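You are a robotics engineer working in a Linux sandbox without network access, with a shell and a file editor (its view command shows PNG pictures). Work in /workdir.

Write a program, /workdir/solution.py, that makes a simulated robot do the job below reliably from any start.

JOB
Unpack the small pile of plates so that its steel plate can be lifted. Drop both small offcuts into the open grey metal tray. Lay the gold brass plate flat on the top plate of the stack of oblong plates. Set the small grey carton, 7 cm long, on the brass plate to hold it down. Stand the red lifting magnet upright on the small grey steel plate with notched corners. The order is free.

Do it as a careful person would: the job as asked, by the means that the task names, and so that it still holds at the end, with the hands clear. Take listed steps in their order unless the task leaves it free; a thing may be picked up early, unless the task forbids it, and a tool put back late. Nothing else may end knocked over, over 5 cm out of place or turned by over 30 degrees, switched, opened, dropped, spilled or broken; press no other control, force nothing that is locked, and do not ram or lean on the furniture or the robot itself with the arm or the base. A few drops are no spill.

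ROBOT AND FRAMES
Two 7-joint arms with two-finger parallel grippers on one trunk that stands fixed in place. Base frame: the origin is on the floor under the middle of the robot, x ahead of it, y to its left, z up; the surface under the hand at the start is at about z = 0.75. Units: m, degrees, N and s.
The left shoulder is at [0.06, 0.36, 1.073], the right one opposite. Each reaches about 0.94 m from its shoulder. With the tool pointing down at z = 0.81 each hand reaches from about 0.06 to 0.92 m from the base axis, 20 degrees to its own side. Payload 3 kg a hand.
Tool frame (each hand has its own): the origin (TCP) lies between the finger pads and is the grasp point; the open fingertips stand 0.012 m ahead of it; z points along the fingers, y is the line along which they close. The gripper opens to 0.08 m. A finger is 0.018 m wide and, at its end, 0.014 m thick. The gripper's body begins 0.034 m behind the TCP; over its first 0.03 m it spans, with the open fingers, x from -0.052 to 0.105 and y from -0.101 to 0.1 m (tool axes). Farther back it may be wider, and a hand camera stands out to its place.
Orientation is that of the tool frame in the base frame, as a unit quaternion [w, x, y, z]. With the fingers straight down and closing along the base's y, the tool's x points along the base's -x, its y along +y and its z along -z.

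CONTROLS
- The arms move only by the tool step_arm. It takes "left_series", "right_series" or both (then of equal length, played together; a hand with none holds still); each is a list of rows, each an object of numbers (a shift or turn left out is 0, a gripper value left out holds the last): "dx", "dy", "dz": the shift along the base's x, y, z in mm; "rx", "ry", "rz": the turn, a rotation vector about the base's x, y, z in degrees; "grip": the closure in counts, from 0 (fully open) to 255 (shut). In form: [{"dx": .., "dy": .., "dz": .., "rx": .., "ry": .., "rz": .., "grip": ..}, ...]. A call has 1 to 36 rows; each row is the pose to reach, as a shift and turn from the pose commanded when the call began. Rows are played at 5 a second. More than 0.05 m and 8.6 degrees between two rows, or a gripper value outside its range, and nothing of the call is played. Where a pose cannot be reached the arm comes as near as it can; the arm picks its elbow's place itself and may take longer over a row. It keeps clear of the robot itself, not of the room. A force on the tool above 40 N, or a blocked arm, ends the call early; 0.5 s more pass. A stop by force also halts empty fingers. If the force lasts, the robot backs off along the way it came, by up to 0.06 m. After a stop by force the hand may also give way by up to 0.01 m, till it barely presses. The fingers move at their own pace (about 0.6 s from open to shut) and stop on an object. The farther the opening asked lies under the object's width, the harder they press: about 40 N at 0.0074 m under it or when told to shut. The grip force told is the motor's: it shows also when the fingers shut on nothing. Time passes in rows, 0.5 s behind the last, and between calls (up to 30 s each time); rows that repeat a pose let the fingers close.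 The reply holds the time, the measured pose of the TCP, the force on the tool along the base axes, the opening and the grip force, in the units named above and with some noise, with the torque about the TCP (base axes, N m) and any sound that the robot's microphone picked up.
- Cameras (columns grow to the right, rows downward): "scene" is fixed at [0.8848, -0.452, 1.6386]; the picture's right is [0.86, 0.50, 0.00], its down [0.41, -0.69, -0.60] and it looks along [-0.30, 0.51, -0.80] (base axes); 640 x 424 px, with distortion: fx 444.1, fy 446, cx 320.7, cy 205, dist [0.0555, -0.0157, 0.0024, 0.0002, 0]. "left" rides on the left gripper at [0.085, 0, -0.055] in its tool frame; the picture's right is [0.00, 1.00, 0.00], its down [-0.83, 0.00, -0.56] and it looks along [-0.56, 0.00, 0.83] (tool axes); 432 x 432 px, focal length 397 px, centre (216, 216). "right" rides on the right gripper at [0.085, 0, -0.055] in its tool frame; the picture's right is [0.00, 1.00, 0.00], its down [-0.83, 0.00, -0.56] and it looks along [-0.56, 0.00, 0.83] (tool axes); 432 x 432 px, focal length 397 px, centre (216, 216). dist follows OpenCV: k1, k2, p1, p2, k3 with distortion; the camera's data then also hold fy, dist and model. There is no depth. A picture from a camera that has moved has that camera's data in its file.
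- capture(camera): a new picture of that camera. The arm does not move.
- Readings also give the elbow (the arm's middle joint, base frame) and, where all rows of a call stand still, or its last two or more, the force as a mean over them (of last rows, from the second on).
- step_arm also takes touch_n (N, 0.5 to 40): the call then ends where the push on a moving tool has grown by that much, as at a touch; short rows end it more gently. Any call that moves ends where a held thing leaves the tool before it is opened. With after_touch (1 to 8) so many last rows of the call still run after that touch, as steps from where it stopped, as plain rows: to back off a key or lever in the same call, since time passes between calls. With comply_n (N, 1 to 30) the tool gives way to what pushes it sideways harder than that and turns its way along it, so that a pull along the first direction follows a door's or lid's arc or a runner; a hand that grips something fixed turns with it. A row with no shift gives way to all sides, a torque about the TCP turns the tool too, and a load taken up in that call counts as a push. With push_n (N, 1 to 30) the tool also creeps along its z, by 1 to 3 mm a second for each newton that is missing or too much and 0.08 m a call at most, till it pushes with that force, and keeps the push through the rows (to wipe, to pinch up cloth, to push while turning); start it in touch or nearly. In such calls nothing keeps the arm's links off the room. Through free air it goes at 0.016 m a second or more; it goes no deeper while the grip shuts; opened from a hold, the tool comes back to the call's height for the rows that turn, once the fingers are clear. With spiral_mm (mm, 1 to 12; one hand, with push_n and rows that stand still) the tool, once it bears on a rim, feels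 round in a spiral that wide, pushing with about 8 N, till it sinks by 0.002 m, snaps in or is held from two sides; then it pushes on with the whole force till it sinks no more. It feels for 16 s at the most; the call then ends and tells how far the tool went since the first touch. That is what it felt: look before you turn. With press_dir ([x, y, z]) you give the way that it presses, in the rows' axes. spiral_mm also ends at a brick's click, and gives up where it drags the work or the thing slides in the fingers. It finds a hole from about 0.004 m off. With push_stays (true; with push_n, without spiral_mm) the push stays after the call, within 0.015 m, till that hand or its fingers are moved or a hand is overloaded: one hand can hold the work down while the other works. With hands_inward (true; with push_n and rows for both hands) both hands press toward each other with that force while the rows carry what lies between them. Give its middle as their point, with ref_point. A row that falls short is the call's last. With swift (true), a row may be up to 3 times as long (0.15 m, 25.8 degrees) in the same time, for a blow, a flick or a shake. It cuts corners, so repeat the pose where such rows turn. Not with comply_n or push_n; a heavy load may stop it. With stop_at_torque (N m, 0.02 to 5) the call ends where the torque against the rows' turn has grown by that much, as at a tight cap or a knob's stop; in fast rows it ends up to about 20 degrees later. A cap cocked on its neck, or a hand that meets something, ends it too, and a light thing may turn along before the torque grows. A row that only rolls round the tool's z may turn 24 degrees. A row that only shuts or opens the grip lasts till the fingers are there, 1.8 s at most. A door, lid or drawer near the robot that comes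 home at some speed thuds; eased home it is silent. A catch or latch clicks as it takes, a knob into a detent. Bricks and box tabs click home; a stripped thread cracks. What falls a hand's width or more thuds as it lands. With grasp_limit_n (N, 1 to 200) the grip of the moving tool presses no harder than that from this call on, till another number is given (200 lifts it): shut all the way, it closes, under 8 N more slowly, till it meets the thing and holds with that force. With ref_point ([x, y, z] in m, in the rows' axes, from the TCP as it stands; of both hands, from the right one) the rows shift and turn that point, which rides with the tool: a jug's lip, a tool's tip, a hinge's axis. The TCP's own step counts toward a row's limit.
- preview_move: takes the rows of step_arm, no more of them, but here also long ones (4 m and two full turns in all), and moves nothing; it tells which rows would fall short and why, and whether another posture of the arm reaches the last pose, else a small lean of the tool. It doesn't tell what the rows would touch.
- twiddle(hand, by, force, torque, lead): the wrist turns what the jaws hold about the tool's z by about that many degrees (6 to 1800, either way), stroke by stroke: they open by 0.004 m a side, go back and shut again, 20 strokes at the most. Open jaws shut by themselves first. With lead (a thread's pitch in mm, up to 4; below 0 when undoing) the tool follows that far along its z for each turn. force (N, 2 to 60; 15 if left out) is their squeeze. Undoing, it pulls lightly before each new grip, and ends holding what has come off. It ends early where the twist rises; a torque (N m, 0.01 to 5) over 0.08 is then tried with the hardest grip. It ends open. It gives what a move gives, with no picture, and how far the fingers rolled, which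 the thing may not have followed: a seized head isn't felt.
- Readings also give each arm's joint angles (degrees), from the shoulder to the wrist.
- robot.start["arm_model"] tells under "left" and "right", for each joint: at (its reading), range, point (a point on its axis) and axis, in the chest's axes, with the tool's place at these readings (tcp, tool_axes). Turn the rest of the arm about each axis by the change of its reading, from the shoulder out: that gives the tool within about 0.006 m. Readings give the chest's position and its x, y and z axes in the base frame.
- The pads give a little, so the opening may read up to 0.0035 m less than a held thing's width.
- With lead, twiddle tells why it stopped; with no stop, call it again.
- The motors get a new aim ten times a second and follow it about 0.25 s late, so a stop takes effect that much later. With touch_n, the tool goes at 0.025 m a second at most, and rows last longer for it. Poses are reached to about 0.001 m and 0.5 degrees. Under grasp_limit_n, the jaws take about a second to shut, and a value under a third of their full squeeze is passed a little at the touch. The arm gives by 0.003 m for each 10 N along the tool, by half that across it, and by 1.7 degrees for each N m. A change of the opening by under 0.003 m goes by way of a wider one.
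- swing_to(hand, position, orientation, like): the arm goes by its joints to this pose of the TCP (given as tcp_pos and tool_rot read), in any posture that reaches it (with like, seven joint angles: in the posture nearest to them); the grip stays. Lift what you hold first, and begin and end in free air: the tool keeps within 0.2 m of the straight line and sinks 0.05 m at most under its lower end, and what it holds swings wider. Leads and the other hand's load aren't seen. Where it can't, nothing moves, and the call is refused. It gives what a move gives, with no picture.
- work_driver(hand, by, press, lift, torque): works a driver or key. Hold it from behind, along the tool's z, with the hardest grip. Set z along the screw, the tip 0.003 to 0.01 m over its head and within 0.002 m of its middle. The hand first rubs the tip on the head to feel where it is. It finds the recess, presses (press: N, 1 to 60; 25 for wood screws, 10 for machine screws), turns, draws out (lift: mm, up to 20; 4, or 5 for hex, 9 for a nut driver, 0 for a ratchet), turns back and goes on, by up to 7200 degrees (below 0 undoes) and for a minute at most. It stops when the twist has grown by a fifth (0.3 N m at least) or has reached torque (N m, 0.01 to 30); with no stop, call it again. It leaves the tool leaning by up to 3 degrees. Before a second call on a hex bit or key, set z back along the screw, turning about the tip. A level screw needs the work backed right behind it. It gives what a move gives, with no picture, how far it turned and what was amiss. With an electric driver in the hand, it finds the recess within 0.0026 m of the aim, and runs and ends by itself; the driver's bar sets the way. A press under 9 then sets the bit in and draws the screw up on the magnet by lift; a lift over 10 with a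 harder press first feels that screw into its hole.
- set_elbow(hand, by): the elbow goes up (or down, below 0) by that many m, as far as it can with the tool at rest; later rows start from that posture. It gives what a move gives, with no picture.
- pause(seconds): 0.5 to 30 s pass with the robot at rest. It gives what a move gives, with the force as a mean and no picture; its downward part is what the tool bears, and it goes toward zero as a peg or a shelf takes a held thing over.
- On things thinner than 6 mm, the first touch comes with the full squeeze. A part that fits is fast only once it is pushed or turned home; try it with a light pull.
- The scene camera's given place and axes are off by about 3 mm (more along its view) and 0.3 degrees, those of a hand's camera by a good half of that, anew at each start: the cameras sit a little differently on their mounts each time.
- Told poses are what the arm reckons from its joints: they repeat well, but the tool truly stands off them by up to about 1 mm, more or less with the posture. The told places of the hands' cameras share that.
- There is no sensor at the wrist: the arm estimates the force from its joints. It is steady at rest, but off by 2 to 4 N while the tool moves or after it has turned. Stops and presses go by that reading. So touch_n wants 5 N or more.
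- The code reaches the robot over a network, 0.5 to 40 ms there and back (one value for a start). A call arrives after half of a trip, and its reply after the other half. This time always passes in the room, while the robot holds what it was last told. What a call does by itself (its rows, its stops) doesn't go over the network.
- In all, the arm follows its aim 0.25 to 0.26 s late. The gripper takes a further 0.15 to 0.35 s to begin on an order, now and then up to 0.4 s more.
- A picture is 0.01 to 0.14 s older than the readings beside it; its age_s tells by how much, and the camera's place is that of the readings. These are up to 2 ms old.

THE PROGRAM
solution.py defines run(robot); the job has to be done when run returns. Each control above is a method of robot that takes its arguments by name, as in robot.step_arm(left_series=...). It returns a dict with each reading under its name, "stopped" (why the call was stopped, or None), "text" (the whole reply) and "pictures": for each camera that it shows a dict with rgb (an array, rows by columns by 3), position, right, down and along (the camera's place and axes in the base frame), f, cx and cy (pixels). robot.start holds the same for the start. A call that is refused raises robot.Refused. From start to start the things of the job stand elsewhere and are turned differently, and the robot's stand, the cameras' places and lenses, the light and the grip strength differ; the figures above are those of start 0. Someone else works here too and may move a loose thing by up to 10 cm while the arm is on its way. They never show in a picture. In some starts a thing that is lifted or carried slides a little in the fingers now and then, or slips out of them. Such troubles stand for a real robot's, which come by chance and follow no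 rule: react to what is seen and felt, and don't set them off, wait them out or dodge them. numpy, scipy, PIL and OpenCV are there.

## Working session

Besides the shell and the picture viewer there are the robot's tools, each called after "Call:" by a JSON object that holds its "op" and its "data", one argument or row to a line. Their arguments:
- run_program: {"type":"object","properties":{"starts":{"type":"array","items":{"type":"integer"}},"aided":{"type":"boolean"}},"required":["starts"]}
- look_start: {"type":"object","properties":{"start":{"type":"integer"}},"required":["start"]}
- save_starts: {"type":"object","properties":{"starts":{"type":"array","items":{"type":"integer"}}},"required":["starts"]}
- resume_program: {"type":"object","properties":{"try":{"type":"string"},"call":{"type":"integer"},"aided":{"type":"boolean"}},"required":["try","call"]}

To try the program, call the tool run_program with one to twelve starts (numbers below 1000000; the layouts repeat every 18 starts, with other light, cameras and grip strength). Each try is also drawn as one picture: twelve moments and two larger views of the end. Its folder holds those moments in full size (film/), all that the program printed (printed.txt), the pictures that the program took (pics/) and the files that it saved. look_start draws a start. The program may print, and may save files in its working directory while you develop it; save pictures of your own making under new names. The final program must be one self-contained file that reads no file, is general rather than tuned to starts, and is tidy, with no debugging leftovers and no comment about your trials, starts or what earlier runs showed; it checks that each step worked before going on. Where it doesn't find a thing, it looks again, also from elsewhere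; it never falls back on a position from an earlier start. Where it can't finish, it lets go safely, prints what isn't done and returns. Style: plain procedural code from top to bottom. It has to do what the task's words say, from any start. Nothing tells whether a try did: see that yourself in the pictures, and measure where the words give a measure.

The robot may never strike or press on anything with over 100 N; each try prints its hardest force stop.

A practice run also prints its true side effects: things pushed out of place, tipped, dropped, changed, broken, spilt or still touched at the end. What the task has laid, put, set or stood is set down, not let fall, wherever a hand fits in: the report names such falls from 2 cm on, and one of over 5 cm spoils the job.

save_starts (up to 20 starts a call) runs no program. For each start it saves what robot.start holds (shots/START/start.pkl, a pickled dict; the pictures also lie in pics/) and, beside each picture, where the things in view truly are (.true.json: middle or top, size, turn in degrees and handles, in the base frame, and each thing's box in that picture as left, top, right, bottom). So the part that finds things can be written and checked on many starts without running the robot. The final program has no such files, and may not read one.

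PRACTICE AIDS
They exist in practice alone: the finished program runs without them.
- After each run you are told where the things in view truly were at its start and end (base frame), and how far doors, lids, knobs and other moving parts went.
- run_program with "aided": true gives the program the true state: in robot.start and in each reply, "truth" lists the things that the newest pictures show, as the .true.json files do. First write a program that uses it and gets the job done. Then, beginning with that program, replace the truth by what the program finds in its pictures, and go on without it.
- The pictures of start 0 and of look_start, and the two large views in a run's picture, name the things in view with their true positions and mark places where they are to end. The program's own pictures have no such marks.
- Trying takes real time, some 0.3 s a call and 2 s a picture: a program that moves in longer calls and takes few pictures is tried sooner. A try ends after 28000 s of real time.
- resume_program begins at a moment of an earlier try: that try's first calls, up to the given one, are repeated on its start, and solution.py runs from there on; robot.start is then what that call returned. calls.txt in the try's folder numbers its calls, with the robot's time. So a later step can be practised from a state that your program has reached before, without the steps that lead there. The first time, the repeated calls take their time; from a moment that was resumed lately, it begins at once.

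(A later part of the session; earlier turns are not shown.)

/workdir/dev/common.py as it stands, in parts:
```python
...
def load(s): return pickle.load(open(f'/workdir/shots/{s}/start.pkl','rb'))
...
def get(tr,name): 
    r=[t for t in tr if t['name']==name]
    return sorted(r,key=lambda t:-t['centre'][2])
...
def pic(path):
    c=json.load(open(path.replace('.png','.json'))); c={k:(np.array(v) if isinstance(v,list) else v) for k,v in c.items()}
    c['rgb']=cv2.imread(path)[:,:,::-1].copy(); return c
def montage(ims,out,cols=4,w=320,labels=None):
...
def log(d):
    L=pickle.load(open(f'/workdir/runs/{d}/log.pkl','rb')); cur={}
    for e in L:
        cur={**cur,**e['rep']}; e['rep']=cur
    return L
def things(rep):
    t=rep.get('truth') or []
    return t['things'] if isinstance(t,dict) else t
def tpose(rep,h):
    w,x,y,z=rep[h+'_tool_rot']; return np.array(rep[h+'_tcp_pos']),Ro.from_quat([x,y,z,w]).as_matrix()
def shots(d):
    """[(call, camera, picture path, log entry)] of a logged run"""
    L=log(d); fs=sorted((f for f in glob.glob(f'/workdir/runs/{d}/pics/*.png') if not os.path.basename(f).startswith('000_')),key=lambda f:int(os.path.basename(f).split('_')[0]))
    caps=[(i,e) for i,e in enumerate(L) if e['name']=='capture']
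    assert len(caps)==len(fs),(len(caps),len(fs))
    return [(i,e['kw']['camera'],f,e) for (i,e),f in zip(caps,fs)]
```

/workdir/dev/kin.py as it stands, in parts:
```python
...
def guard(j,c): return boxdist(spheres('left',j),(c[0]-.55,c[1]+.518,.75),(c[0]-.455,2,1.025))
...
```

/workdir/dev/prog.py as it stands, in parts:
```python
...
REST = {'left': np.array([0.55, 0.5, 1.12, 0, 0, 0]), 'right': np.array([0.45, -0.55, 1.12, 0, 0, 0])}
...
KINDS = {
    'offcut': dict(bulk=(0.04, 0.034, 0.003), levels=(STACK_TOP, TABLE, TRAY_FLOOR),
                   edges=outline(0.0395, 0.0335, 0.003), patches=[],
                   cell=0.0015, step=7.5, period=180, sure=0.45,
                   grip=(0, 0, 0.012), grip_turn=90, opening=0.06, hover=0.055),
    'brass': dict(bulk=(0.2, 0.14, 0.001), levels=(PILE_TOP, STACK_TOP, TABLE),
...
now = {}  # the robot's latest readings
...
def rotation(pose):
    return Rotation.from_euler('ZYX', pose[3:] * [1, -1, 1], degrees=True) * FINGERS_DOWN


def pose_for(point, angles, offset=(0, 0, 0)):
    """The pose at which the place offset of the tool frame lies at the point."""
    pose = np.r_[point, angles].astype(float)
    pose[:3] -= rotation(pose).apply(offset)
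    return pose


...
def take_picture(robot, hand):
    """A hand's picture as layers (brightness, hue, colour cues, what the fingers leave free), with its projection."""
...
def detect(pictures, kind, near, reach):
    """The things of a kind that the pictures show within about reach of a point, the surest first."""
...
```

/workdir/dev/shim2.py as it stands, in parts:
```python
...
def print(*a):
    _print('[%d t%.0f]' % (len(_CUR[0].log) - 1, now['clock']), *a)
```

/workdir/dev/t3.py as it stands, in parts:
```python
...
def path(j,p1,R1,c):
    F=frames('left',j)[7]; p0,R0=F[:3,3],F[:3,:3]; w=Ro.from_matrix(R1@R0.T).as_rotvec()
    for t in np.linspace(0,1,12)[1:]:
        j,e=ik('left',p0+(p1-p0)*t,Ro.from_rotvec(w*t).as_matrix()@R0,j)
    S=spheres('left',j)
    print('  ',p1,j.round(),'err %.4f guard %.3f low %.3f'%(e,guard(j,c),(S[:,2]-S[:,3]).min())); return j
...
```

```bash
cd /workdir/dev; cat > tl.py <<'E'
"""timeline: tl.py run a b [name]"""
from common import *
import sys
raw=pickle.load(open(f'/workdir/runs/{sys.argv[1]}/log.pkl','rb')); L=log(sys.argv[1])
def P(r,h):
    p,R=tpose(r,h); a=Ro.from_matrix(R@np.diag([-1,1,-1])).as_euler('ZYX',degrees=True)*[1,-1,1]
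    return '%s %.3f %.3f %.3f | %d %d %d'%(h[0],*p,*np.round(a))
for i in range(int(sys.argv[2]),min(len(L),int(sys.argv[3])+1)):
    e=L[i]; r=e['rep']; kw=e['kw']; h=kw.get('camera') or kw.get('hand') or ('left' if 'left_series' in kw else 'right')
    st='/'.join(s.split(':')[0][:9] for s in e['stack'][:3])
    if e['name']=='capture':
        print(i,'CAP',h,*['%s:%s'%(k,['%.3f %.3f %.3f y%.0f s%.2f'%(*t['at'],t['yaw'],t['score']) for t in ts]) for k,_,ts in e.get('det',[])],*(['T%s y%s tilt%s'%(t['centre'],t['yaw'],t['tilt']) for t in things(r) if sys.argv[4] in t['name']] if len(sys.argv)>4 else []))
    else: print(i,'%.0f'%r['clock'],st,P(r,h),'F',*r[h+'_ft_force'],'g%.1f'%(1000*r[h+'_finger_gap']),'J',*np.round(r[h+'_joint angles'][:4]).astype(int),(r['stopped'] or '')[28:70])
E
python3 tl.py 007_start10 143 190 small; python3 tl.py 007_start10 140 160 brass | grep CAP
```

```text
143 211 move/drop_offc/accomplis l 0.542 0.342 0.801 | -11 0 0 F 0.9 -1.1 -2.4 g32.9 J -1 20 3 140 
144 212 move/travel/look_at l 0.543 0.342 0.920 | -11 0 0 F -0.8 0.3 -0.5 g32.9 J -2 3 4 140 
145 215 move/travel/look_at l 0.526 -0.134 0.985 | -47 -5 0 F 0.1 0.5 1.4 g32.9 J 29 32 22 87 
146 CAP left tray:[]
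147 219 move/travel/give_way_ l 0.550 0.498 1.120 | 0 0 0 F -1.1 -0.6 0.2 g32.9 J -9 -8 -7 121 
148 222 move/travel/look_at r 0.421 -0.218 1.076 | 22 -20 0 F -0.1 0.9 -1.5 g79.9 J 14 -16 7 132 
149 CAP right tray:['0.588 -0.198 0.750 y91 s1.01'] offcut:['0.588 -0.171 0.754 y15 s0.79']
150 228 move/travel/drop_offc l 0.581 -0.117 0.949 | 10 0 0 F -0.5 -1.5 -1.2 g0.0 J 6 46 48 85 ): the held thing left the tool; the comma
151 229 set_finge/let_go/accomplis l 0.581 -0.116 0.949 | 10 0 0 F 1.3 -0.8 -1.3 g30.0 J 6 46 48 85 
152 232 move/travel/give_way_ r 0.451 -0.548 1.119 | 0 0 0 F -0.5 -1.3 0.4 g79.9 J -6 -23 -18 134 
153 234 move/travel/look_at l 0.528 -0.135 0.984 | -47 -5 0 F 1.6 -1.0 0.5 g30.0 J 4 47 59 85 
154 236 ease_shou/look_at/find l 0.528 -0.134 0.984 | -47 -5 0 F 1.8 -1.0 0.0 g30.0 J 16 37 40 86 
155 237 set_finge/look_at/find l 0.528 -0.134 0.984 | -47 -5 0 F 3.0 -1.2 0.0 g79.9 J 16 37 40 86 
156 CAP left tray:['0.587 -0.196 0.750 y92 s0.98'] offcut:['0.587 -0.169 0.754 y15 s0.88', '0.591 -0.221 0.754 y159 s0.87']
157 241 move/travel/give_way_ l 0.550 0.500 1.120 | 0 0 0 F -0.8 -2.7 -1.8 g79.9 J -29 -9 12 121 
158 244 move/travel/look_at r 0.705 -0.216 1.169 | 13 -7 0 F 0.0 0.0 -0.8 g79.9 J 12 26 1 67 
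159 CAP right brass:['0.780 -0.201 0.931 y0 s0.82']
160 248 move/travel/give_way_ r 0.450 -0.552 1.121 | 0 0 0 F 0.2 0.9 1.6 g79.9 J -7 -23 -17 134 
161 249 set_finge/lay_brass/accomplis l 0.550 0.500 1.120 | 0 0 0 F -0.8 -1.0 -0.7 g24.3 J -29 -9 12 121 
162 252 move/travel/lay_brass l 0.780 -0.038 1.012 | 0 0 -80 F -1.6 1.4 -1.5 g24.3 J -5 58 38 69 
163 254 move/lay_brass/accomplis l 0.780 -0.098 0.932 | 0 0 -80 F -1.9 -0.4 -1.1 g24.3 J 4 70 38 57 
164 256 move/lay_brass/accomplis l 0.780 -0.138 0.931 | 0 0 -80 F 1.4 2.7 0.9 g24.3 J 10 75 37 47 
165 257 set_finge/lay_brass/accomplis l 0.780 -0.139 0.934 | 0 0 -81 F 1.0 0.9 5.8 g3.0 J 10 76 38 47 
166 258 move/lay_brass/accomplis l 0.780 -0.122 0.959 | 0 0 -91 F 1.7 -0.4 -1.2 g0.8 J 4 76 44 51 
167 261 move/lay_brass/accomplis l 0.770 0.138 0.930 | 0 0 -93 F 2.7 -0.1 -1.3 g0.8 J -26 64 41 78 
168 264 move/lay_brass/accomplis l 0.761 0.374 0.906 | 0 0 -92 F 0.4 0.3 -2.5 g0.8 J -39 70 33 66 ): the arm was blocked (forearm on somethi
169 264 move/let_go/accomplis l 0.762 0.375 0.906 | 0 0 -92 F 0.6 0.6 -0.4 g0.8 J -39 70 33 66 : the arm was blocked (forearm on somethin
170 266 set_finge/let_go/accomplis l 0.763 0.377 0.906 | 0 1 -92 F 0.8 0.6 -0.3 g31.1 J -39 70 33 65 
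171 266 move/travel/look_at l 0.763 0.376 0.919 | 0 0 -92 F 1.5 2.1 -0.6 g31.1 J -39 68 34 67 
172 270 move/travel/look_at l 0.699 0.328 1.019 | -3 -10 0 F 0.8 -0.1 -0.9 g30.8 J -8 26 13 90 
173 271 set_finge/look_at/find l 0.699 0.328 1.019 | -3 -10 0 F 2.0 1.1 -1.0 g79.9 J -8 26 13 90 
174 CAP left brass:['0.757 0.329 0.777 y6 s0.84']
175 274 move/travel/give_way_ l 0.550 0.500 1.120 | 0 0 0 F 2.9 -1.8 -0.1 g79.9 J -20 -8 4 121 
176 277 move/travel/look_at r 0.706 -0.217 1.124 | 13 -7 0 F -0.9 1.0 1.3 g79.9 J 11 25 2 75 
177 CAP right carton:['0.781 -0.200 0.886 y89 s1.18'] T[0.78, -0.2, 0.909] y-90.0 tilt0
178 278 set_finge/close_in/set_carto r 0.706 -0.217 1.124 | 13 -7 0 F -0.8 1.2 0.2 g79.9 J 11 25 2 75 
179 281 move/travel/close_in r 0.782 -0.200 0.980 | 89 0 0 F 2.4 2.2 -2.0 g79.9 J 4 41 13 73 
180 282 move/travel/close_in r 0.781 -0.199 0.971 | 89 0 0 F 2.4 1.8 -1.1 g79.9 J 4 41 13 74 
181 CAP right carton:['0.778 -0.199 0.886 y90 s1.13'] T[0.78, -0.2, 0.909] y-90.0 tilt0
182 283 move/close_in/set_carto r 0.779 -0.200 0.964 | 90 0 0 F 1.3 2.7 -0.7 g79.9 J 3 41 13 75 
183 286 move/set_carto/accomplis r 0.778 -0.198 0.910 | 90 0 0 F 0.8 -0.2 -1.9 g79.9 J 4 44 12 78 
184 287 set_finge/pinch/set_carto r 0.778 -0.198 0.910 | 90 0 0 F 1.2 -0.7 -0.3 g59.7 J 4 44 12 78 
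185 288 move/travel/set_carto r 0.777 -0.199 0.950 | 90 0 0 F 1.3 0.0 -2.1 g52.7 J 3 41 13 77 
186 289 move/travel/look_at r 0.768 -0.203 0.975 | 78 -1 0 F -0.1 -1.2 0.6 g0.0 J 5 37 11 79 ): the held thing left the tool; the comma
187 290 set_finge/let_go/accomplis r 0.768 -0.201 0.975 | 78 -1 0 F 0.7 -0.9 -1.1 g30.0 J 5 38 11 79 
188 293 move/travel/look_at r 0.707 -0.216 1.125 | 12 -7 0 F -1.0 -2.2 -0.9 g30.0 J 11 25 2 74 
189 294 set_finge/look_at/find r 0.707 -0.216 1.124 | 13 -7 0 F -0.9 -2.8 -0.7 g79.9 J 11 25 2 74 
190 CAP right carton:['0.779 -0.200 0.886 y91 s1.20'] T[0.779, -0.2, 0.909] y-89.0 tilt0
146 CAP left tray:[] T[0.78, -0.2, 0.932] y0.0 tilt0
149 CAP right tray:['0.588 -0.198 0.750 y91 s1.01'] offcut:['0.588 -0.171 0.754 y15 s0.79'] T[0.78, -0.2, 0.932] y0.0 tilt0
156 CAP left tray:['0.587 -0.196 0.750 y92 s0.98'] offcut:['0.587 -0.169 0.754 y15 s0.88', '0.591 -0.221 0.754 y159 s0.87'] T[0.78, -0.2, 0.932] y0.0 tilt0
159 CAP right brass:['0.780 -0.201 0.931 y0 s0.82'] T[0.78, -0.2, 0.932] y0.0 tilt0
```

View /workdir/runs/007_start10/film.png

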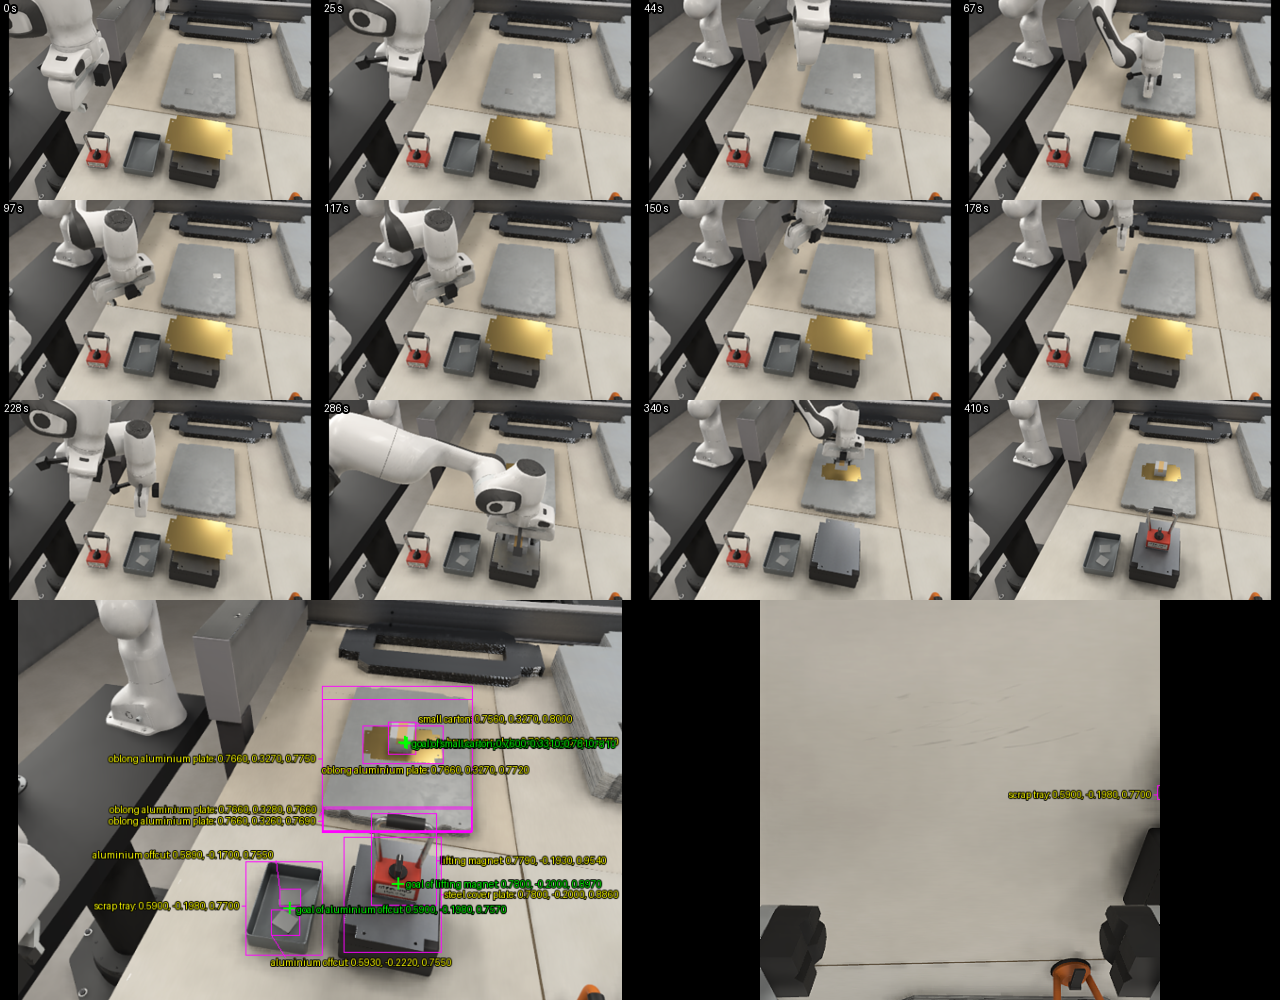

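```bash
cd /workdir/dev; python3 - <<'E'
from common import *
import kin
for run in sorted(glob.glob('/workdir/runs/00[37]_*')):
    run=os.path.basename(run); L=log(run)
    for h in ('left','right'):
        t0=None
        for i,e in enumerate(L[1:],1):
            if e['name']!='step_arm' or h+'_series' not in e['kw']: continue
            r=e['rep']; r0=L[i-1]['rep']; g=e['kw'][h+'_series'][0].get('grip')
            if g==255: t0=r['clock']; p0=tpose(r,h)[0]
            elif g is not None: t0=None
            if t0 and g is None and r0[h+'_finger_gap']>.0003 and (r[h+'_finger_force']<5 or r[h+'_finger_gap']<.0003 or abs(r[h+'_finger_gap']-r0[h+'_finger_gap'])>.003):
                print(run,i,h,'gap %.1f->%.1f force %.0f'%(r0[h+'_finger_gap']*1e3,r[h+'_finger_gap']*1e3,r[h+'_finger_force']),'dt %.1f..%.1f'%(r0['clock']-t0,r['clock']-t0),'way',(tpose(r,h)[0]-p0).round(2),(r['stopped'] or '')[28:50],[l for l in r['text'].split('\n') if 'sound' in l or 'thud' in l or 'heard' in l])
L=log('007_start10')
for i in range(162,170): print(i,round(kin.guard(L[i]['rep']['left_joint angles'],(.78,-.2)),3),L[i]['rep']['left_elbow'])
print([ (i,[(k,[round(t['score'],2) for t in ts]) for k,_,ts in e['det']]) for i,e in enumerate(L) if 'det' in e and e['det'][0][0]=='tray'])
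E
```

```text
003_start10 43 left gap 32.7->0.0 force 23 dt 0.9..2.4 way [0.   0.   0.14]  []
003_start10 100 right gap 59.7->0.0 force 15 dt 1.1..3.0 way [-0.13  0.11  0.04] ): the held thing left []
003_start2 61 left gap 0.8->0.0 force 20 dt 1.5..6.7 way [-0.02  0.52  0.04] ): the held thing left ['heard: thud']
003_start3 85 right gap 59.8->0.0 force 18 dt 0.0..2.0 way [-0.    0.    0.04] ): the held thing left []
003_start5 127 right gap 20.5->0.0 force 34 dt 0.0..2.1 way [-0.    0.    0.12] ): the held thing left []
003_start7 155 right gap 20.7->0.0 force 17 dt 0.0..2.1 way [-0.   -0.    0.13] ): the held thing left []
003_start8 25 left gap 38.9->0.0 force 20 dt 2.3..3.5 way [-0.02  0.01  0.14] : the held thing left  ['heard: thud']
003_start8 41 left gap 38.9->0.0 force 22 dt 4.3..5.6 way [-0.3  -0.11  0.14] : the held thing left  ['heard: thud']
003_start8 79 left gap 38.9->28.9 force 0 dt 5.5..6.8 way [-0.06 -0.12  0.03]  []
003_start8 117 right gap 59.8->49.8 force 0 dt 0.0..1.3 way [-0.    0.    0.04]  []
003_start8 213 right gap 20.6->0.0 force 22 dt 0.0..2.3 way [ 0.   -0.    0.17]  ['heard: thud']
003_start9 25 left gap 38.6->0.0 force 33 dt 2.2..4.2 way [-0.19 -0.02  0.14] : the held thing left  ['heard: thud']
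003_start9 142 right gap 20.6->0.0 force 33 dt 0.0..2.7 way [0.   0.   0.17] ): the held thing left ['heard: thud']
007_start1 58 left gap 38.7->0.0 force 30 dt 5.1..6.5 way [-0.37 -0.21  0.27] : the held thing left  ['heard: thud']
007_start10 81 left gap 32.7->0.0 force 23 dt 12.5..16.5 way [-0.27 -0.13  0.24] ): the held thing left ['heard: thud']
007_start10 108 left gap 32.9->13.8 force 0 dt 0.9..2.0 way [ 0.   -0.    0.16]  []
007_start10 109 left gap 13.8->0.0 force 22 dt 2.0..2.7 way [ 0.   -0.    0.16] : the held thing left  ['heard: thud']
007_start10 128 left gap 32.9->0.0 force 24 dt 4.9..8.1 way [-0.01  0.01  0.32] ): the held thing left ['heard: thud']
007_start10 150 left gap 32.9->0.0 force 20 dt 12.2..17.8 way [ 0.04 -0.46  0.19] ): the held thing left ['heard: thud']
007_start10 185 right gap 59.7->52.7 force 0 dt 0.0..0.9 way [-0.   -0.    0.04]  []
007_start10 186 right gap 52.7->0.0 force 24 dt 0.9..2.0 way [-0.01 -0.    0.06] ): the held thing left []
007_start15 44 left gap 38.8->0.0 force 22 dt 5.1..7.0 way [-0.35 -0.42  0.13] : the held thing left  ['heard: thud']
162 0.075 [0.3651, 0.3349, 1.186]
163 0.028 [0.376, 0.2903, 1.118]
164 0.01 [0.3689, 0.2549, 1.0892]
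165 0.009 [0.3691, 0.256, 1.089]
166 0.01 [0.3759, 0.2801, 1.093]
167 0.039 [0.365, 0.4468, 1.1529]
168 -0.0 [0.3379, 0.525, 1.1162]
169 -0.0 [0.3379, 0.525, 1.1162]
[(28, [('tray', [])]), (30, [('tray', [np.float64(0.98)])]), (33, [('tray', [np.float64(0.98)]), ('offcut', [])]), (47, [('tray', [])]), (50, [('tray', [np.float64(1.0)]), ('offcut', [])]), (60, [('tray', [np.float64(0.98)]), ('offcut', [np.float64(0.87)])]), (77, [('tray', [])]), (80, [('tray', [np.float64(1.0)]), ('offcut', [np.float64(0.79)])]), (87, [('tray', [np.float64(0.97)]), ('offcut', [np.float64(0.89)])]), (113, [('tray', [np.float64(0.98)]), ('offcut', [np.float64(0.89)])]), (127, [('tray', [])]), (132, [('tray', [np.float64(0.97)]), ('offcut', [np.float64(0.88)])]), (146, [('tray', [])]), (149, [('tray', [np.float64(1.01)]), ('offcut', [np.float64(0.79)])]), (156, [('tray', [np.float64(0.98)]), ('offcut', [np.float64(0.88), np.float64(0.87)])]), (253, [('tray', [np.float64(1.0)]), ('offcut', [np.float64(0.88), np.float64(0.87)])])]
```

```bash
cd /workdir/dev; cat > t10.py <<'E'
import numpy as np, kin, prog as P
def follow(j,poses):
    out=[]
    for a,b in zip(poses,poses[1:]):
        seg=[]
        for p in np.linspace(a,b,20)[1:]:
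            j,e=kin.ik('left',p[:3],P.rotation(p).as_matrix(),j,it=4); seg.append((j,e))
        out.append(seg)
    return out
R=P.RAISE; out=np.array([0,1.,0,0,0,0])
for split in (-20,0,20,40,60):
  j0,_=kin.ik('left',P.REST['left'][:3],P.rotation(P.REST['left']).as_matrix(),[-8+split/2,-8,-8-split/2,121,0,67,-16]); print('rest',j0.round())
  for px,py in ((.73,-.1),(.73,-.2),(.78,-.1),(.78,-.2)):
    g=P.pose_for([px,py,.932],[0,0,-80])+out*.063; fe=np.array([px-.014,py+.527-.06,.777])
    poses=[P.REST['left'],g+out*.1+R*.08,g+out*.04,g,P.pose_for(g[:3],[0,0,-93])+out*.016+R*.03,P.pose_for(fe,[0,0,-93])+out*.133+R*.125,P.pose_for(fe,[0,0,-54],[0,0,.133])]
    poses+=[P.pose_for(fe+[0,.14,.02],[0,0,-35],[0,.04,0])+out*.03]; poses+=[poses[-1]+R*.15,np.array([px-.08,py+.527,1.02,0,-10,0])]
    S=follow(j0,poses); J=np.array([j for s in S for j,e in s])
    print('  ',px,py,[round(float(min(kin.guard(j,(px,py)) for j,e in s)),3) for s in S],'j1',J[:,0].min().round(),J[:,0].max().round(),'j2',J[:,1].max().round(),'end',J[-1,:3].round(),'err %.4f'%max(e for s in S for j,e in s))
E
python3 t10.py; python3 - <<'E'
from common import *
import prog as P
S={i:(f,e) for i,cam,f,e in shots('007_start10')}
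class R:
    def __init__(s,f): s.f=f
    def capture(s,camera): return {'pictures':{camera:pic(s.f)}}
P.KINDS['tray']['sure']=.3; ims=[];lab=[]
for i in (28,47,60,77,127,146):
    f,e=S[i]; P.now.update(e['rep']); r=P.detect([P.take_picture(R(f),e['kw']['camera'])],'tray',np.array([.59,-.198,.75]),.03); ims.append(pic(f)['rgb']); lab.append('%d %s'%(i,[round(float(t['score']),2) for t in r]))
montage(ims,'o.png',6,260,lab)
E
```

```text
rest [-18.  -8.   2. 121.   0.  68. -16.]
   0.73 -0.1 [0.082, 0.071, 0.07, 0.064, 0.014, 0.021, 0.064, 0.069, 0.082] j1 -36.0 9.0 j2 70.0 end [  9.  17. -16.] err 0.0000
   0.73 -0.2 [0.066, 0.047, 0.042, 0.041, 0.043, 0.049, 0.067, 0.069, 0.069] j1 -33.0 11.0 j2 61.0 end [10. 16. -7.] err 0.0000
   0.78 -0.1 [0.098, 0.082, 0.079, 0.063, -0.06, -0.06, 0.039, 0.07, 0.103] j1 -40.0 4.0 j2 89.0 end [-18.  26.  15.] err 0.0314
   0.78 -0.2 [0.08, 0.04, 0.019, 0.019, -0.003, 0.004, 0.084, 0.086, 0.106] j1 -32.0 14.0 j2 73.0 end [10. 25. -9.] err 0.0000
rest [ -8.  -9.  -8. 121.  -1.  68. -15.]
   0.73 -0.1 [0.082, 0.076, 0.076, 0.071, 0.026, 0.033, 0.064, 0.069, 0.082] j1 -32.0 21.0 j2 70.0 end [ 21.  18. -30.] err 0.0000
   0.73 -0.2 [0.068, 0.051, 0.046, 0.045, 0.047, 0.048, 0.065, 0.067, 0.069] j1 -27.0 21.0 j2 59.0 end [ 21.  17. -20.] err 0.0000
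   0.78 -0.1 [0.102, 0.09, 0.089, 0.078, -0.06, -0.06, -0.06, -0.06, -0.06] j1 -34.0 8.0 j2 99.0 end [-16.  99. -12.] err 1.3078
   0.78 -0.2 [0.083, 0.048, 0.026, 0.026, 0.009, 0.016, 0.082, 0.084, 0.105] j1 -27.0 20.0 j2 72.0 end [ 20.  26. -20.] err 0.0000
rest [  2.  -9. -17. 121.  -3.  68. -14.]
   0.73 -0.1 [0.082, 0.081, 0.081, 0.076, 0.033, 0.035, 0.064, 0.069, 0.082] j1 -27.0 33.0 j2 70.0 end [ 33.  22. -45.] err 0.0000
   0.73 -0.2 [0.069, 0.053, 0.048, 0.048, 0.045, 0.046, 0.063, 0.065, 0.069] j1 -20.0 33.0 j2 59.0 end [ 33.  18. -33.] err 0.0000
   0.78 -0.1 [0.106, 0.094, 0.094, 0.089, -0.06, -0.06, -0.06, -0.06, -0.06] j1 -31.0 13.0 j2 99.0 end [-20.  99. -18.] err 1.3296
   0.78 -0.2 [0.085, 0.056, 0.034, 0.034, 0.02, 0.026, 0.08, 0.082, 0.102] j1 -23.0 29.0 j2 71.0 end [ 29.  28. -33.] err 0.0000
rest [ 12.  -9. -27. 121.  -5.  68. -12.]
   0.73 -0.1 [0.082, 0.082, 0.082, 0.081, 0.032, 0.034, 0.063, 0.069, 0.082] j1 -23.0 46.0 j2 71.0 end [ 46.  29. -61.] err 0.0000
   0.73 -0.2 [0.069, 0.055, 0.05, 0.05, 0.043, 0.044, 0.06, 0.061, 0.069] j1 -15.0 46.0 j2 60.0 end [ 46.  22. -49.] err 0.0000
   0.78 -0.1 [0.109, 0.099, 0.098, 0.093, -0.06, -0.06, -0.06, -0.06, -0.06] j1 -31.0 18.0 j2 99.0 end [-26.  99. -23.] err 1.3724
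   0.78 -0.2 [0.087, 0.063, 0.041, 0.041, 0.028, 0.034, 0.078, 0.079, 0.099] j1 -18.0 39.0 j2 71.0 end [ 39.  32. -46.] err 0.0000
rest [ 22. -11. -36. 121.  -7.  68. -11.]
   0.73 -0.1 [0.082, 0.082, 0.082, 0.082, 0.031, 0.033, 0.062, 0.068, 0.082] j1 -20.0 53.0 j2 72.0 end [ 53.  40. -74.] err 0.0000
   0.73 -0.2 [0.069, 0.056, 0.051, 0.051, 0.041, 0.041, 0.055, 0.057, 0.069] j1 -10.0 58.0 j2 61.0 end [ 58.  31. -65.] err 0.0000
   0.78 -0.1 [0.112, 0.102, 0.102, 0.097, -0.06, -0.06, -0.06, -0.06, -0.06] j1 -42.0 27.0 j2 99.0 end [-30.  99. -27.] err 1.4310
   0.78 -0.2 [0.088, 0.069, 0.048, 0.049, 0.029, 0.034, 0.074, 0.075, 0.095] j1 -14.0 47.0 j2 71.0 end [ 47.  39. -58.] err 0.0000
```

View /workdir/dev/o.png

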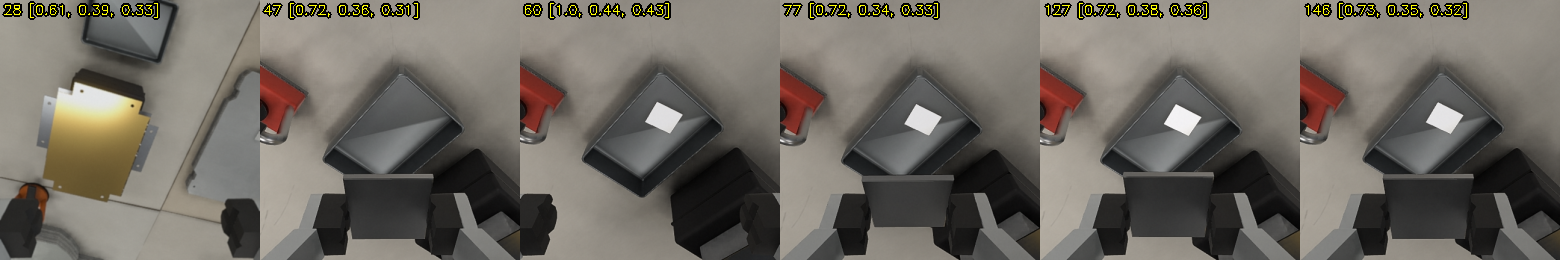

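```bash
cd /workdir/dev; python3 - <<'E'
s=open('t10.py').read()
s=s.replace("(-20,0,20,40,60)","(0,15,30)").replace("P.pose_for(fe,[0,0,-93])+out*.133+R*.125,","P.pose_for(fe,[0,0,-93])+out*.033+R*.135,P.pose_for(fe,[0,0,-66],[0,0,.133])-out*.06+R*.04,")
s+="\nprint(kin.ik('right',P.REST['right'][:3],P.rotation(P.REST['right']).as_matrix(),[-13,-8,-13,121,0,67,-26])[0].round())"
open('t10.py','w').write(s)
E
python3 t10.py; python3 tl.py 007_start0 1 187 | awk '$2=="CAP"' | cut -c1-170
```

```text
rest [ -8.  -9.  -8. 121.  -1.  68. -15.]
   0.73 -0.1 [0.082, 0.076, 0.076, 0.071, 0.052, 0.052, 0.063, 0.064, 0.069, 0.082] j1 -25.0 19.0 j2 58.0 end [ 19.  18. -28.] err 0.0000
   0.73 -0.2 [0.068, 0.051, 0.046, 0.045, 0.047, 0.056, 0.064, 0.066, 0.067, 0.069] j1 -21.0 20.0 j2 59.0 end [ 20.  16. -19.] err 0.0000
   0.78 -0.1 [0.102, 0.09, 0.089, 0.078, 0.02, 0.023, 0.073, 0.075, 0.083, 0.102] j1 -26.0 17.0 j2 68.0 end [ 17.  28. -28.] err 0.0000
   0.78 -0.2 [0.083, 0.048, 0.026, 0.026, 0.037, 0.059, 0.081, 0.083, 0.085, 0.105] j1 -22.0 19.0 j2 72.0 end [ 19.  26. -20.] err 0.0000
rest [ -0.  -9. -15. 121.  -2.  68. -14.]
   0.73 -0.1 [0.082, 0.08, 0.08, 0.075, 0.052, 0.052, 0.063, 0.064, 0.069, 0.082] j1 -21.0 28.0 j2 58.0 end [ 28.  20. -39.] err 0.0000
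   0.73 -0.2 [0.069, 0.053, 0.048, 0.047, 0.049, 0.055, 0.063, 0.064, 0.066, 0.069] j1 -15.0 29.0 j2 58.0 end [ 29.  18. -29.] err 0.0000
   0.78 -0.1 [0.105, 0.093, 0.092, 0.088, 0.028, 0.03, 0.07, 0.071, 0.082, 0.101] j1 -22.0 25.0 j2 68.0 end [ 25.  30. -38.] err 0.0000
   0.78 -0.2 [0.085, 0.054, 0.032, 0.032, 0.043, 0.067, 0.08, 0.081, 0.083, 0.103] j1 -17.0 26.0 j2 71.0 end [ 26.  27. -29.] err 0.0000
rest [  7.  -9. -22. 121.  -4.  68. -13.]
   0.73 -0.1 [0.082, 0.082, 0.082, 0.079, 0.052, 0.053, 0.063, 0.064, 0.069, 0.082] j1 -16.0 38.0 j2 58.0 end [ 38.  24. -50.] err 0.0000
   0.73 -0.2 [0.069, 0.054, 0.049, 0.049, 0.051, 0.054, 0.062, 0.062, 0.063, 0.069] j1 -10.0 38.0 j2 57.0 end [ 38.  20. -39.] err 0.0000
   0.78 -0.1 [0.107, 0.097, 0.096, 0.091, 0.034, 0.037, 0.065, 0.066, 0.081, 0.1] j1 -19.0 32.0 j2 68.0 end [ 32.  34. -48.] err 0.0000
   0.78 -0.2 [0.086, 0.06, 0.037, 0.038, 0.049, 0.072, 0.079, 0.079, 0.081, 0.101] j1 -13.0 33.0 j2 71.0 end [ 33.  30. -38.] err 0.0000
[-13. -22. -11. 134.  -5.  68. -22.]
3 CAP left
5 CAP left
7 CAP left stack:['0.715 0.372 0.750 y90 s0.54']
10 CAP right magnet:[]
12 CAP right magnet:[]
14 CAP right magnet:[]
16 CAP right magnet:['0.561 -0.162 0.750 y9 s1.23']
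17 CAP right brass:[]
19 CAP right brass:[]
22 CAP left brass:[]
25 CAP right brass:[]
27 CAP right brass:['0.729 -0.150 0.931 y0 s0.80']
28 CAP right tray:[]
30 CAP right tray:[]
32 CAP right tray:[]
35 CAP left tray:[]
37 CAP left tray:['0.411 0.018 0.750 y105 s1.07']
39 CAP left tray:['0.409 0.017 0.750 y105 s1.02'] offcut:[]
41 CAP left offcut:['0.710 0.221 0.777 y150 s0.83']
45 CAP left offcut:['0.710 0.221 0.777 y152 s0.68']
53 CAP left tray:[]
55 CAP left tray:['0.411 0.018 0.750 y105 s1.06'] offcut:[]
63 CAP left tray:['0.409 0.017 0.750 y105 s1.01'] offcut:['0.417 -0.012 0.754 y135 s0.87']
65 CAP left offcut:[]
67 CAP left offcut:['0.574 0.325 0.777 y80 s0.46']
71 CAP left offcut:['0.575 0.326 0.777 y84 s0.64']
79 CAP left tray:[]
81 CAP left tray:['0.411 0.018 0.750 y105 s1.07'] offcut:['0.417 -0.011 0.754 y135 s0.73']
89 CAP left tray:['0.411 0.018 0.750 y105 s1.00'] offcut:['0.418 -0.011 0.754 y134 s0.87', '0.403 0.044 0.754 y48 s0.78']
92 CAP right brass:['0.729 -0.150 0.931 y0 s0.81']
115 CAP left brass:['0.715 0.366 0.777 y0 s0.84']
118 CAP right carton:['0.731 -0.144 0.886 y89 s1.18']
122 CAP right carton:['0.729 -0.143 0.886 y90 s1.17']
135 CAP left carton:['0.598 0.153 0.777 y90 s1.05']
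139 CAP left carton:['0.597 0.155 0.777 y90 s1.10']
151 CAP left carton:['0.713 0.364 0.777 y90 s1.17']
154 CAP right magnet:['0.559 -0.164 0.750 y9 s1.27']
156 CAP right steel:['0.730 -0.148 0.886 y90 s0.66']
160 CAP right magnet:['0.561 -0.165 0.750 y8 s1.11']
177 CAP right magnet:['0.730 -0.149 0.886 y2 s1.17', '0.791 -0.131 0.750 y92 s0.99']
180 CAP left tray:['0.409 0.017 0.750 y105 s1.00'] offcut:['0.417 -0.012 0.754 y135 s0.85', '0.402 0.043 0.754 y48 s0.79']
182 CAP left brass:['0.715 0.366 0.777 y0 s0.78']
183 CAP left carton:['0.714 0.364 0.777 y90 s1.17']
186 CAP right magnet:['0.732 -0.149 0.886 y2 s1.15', '0.788 -0.131 0.750 y88 s1.00']
```

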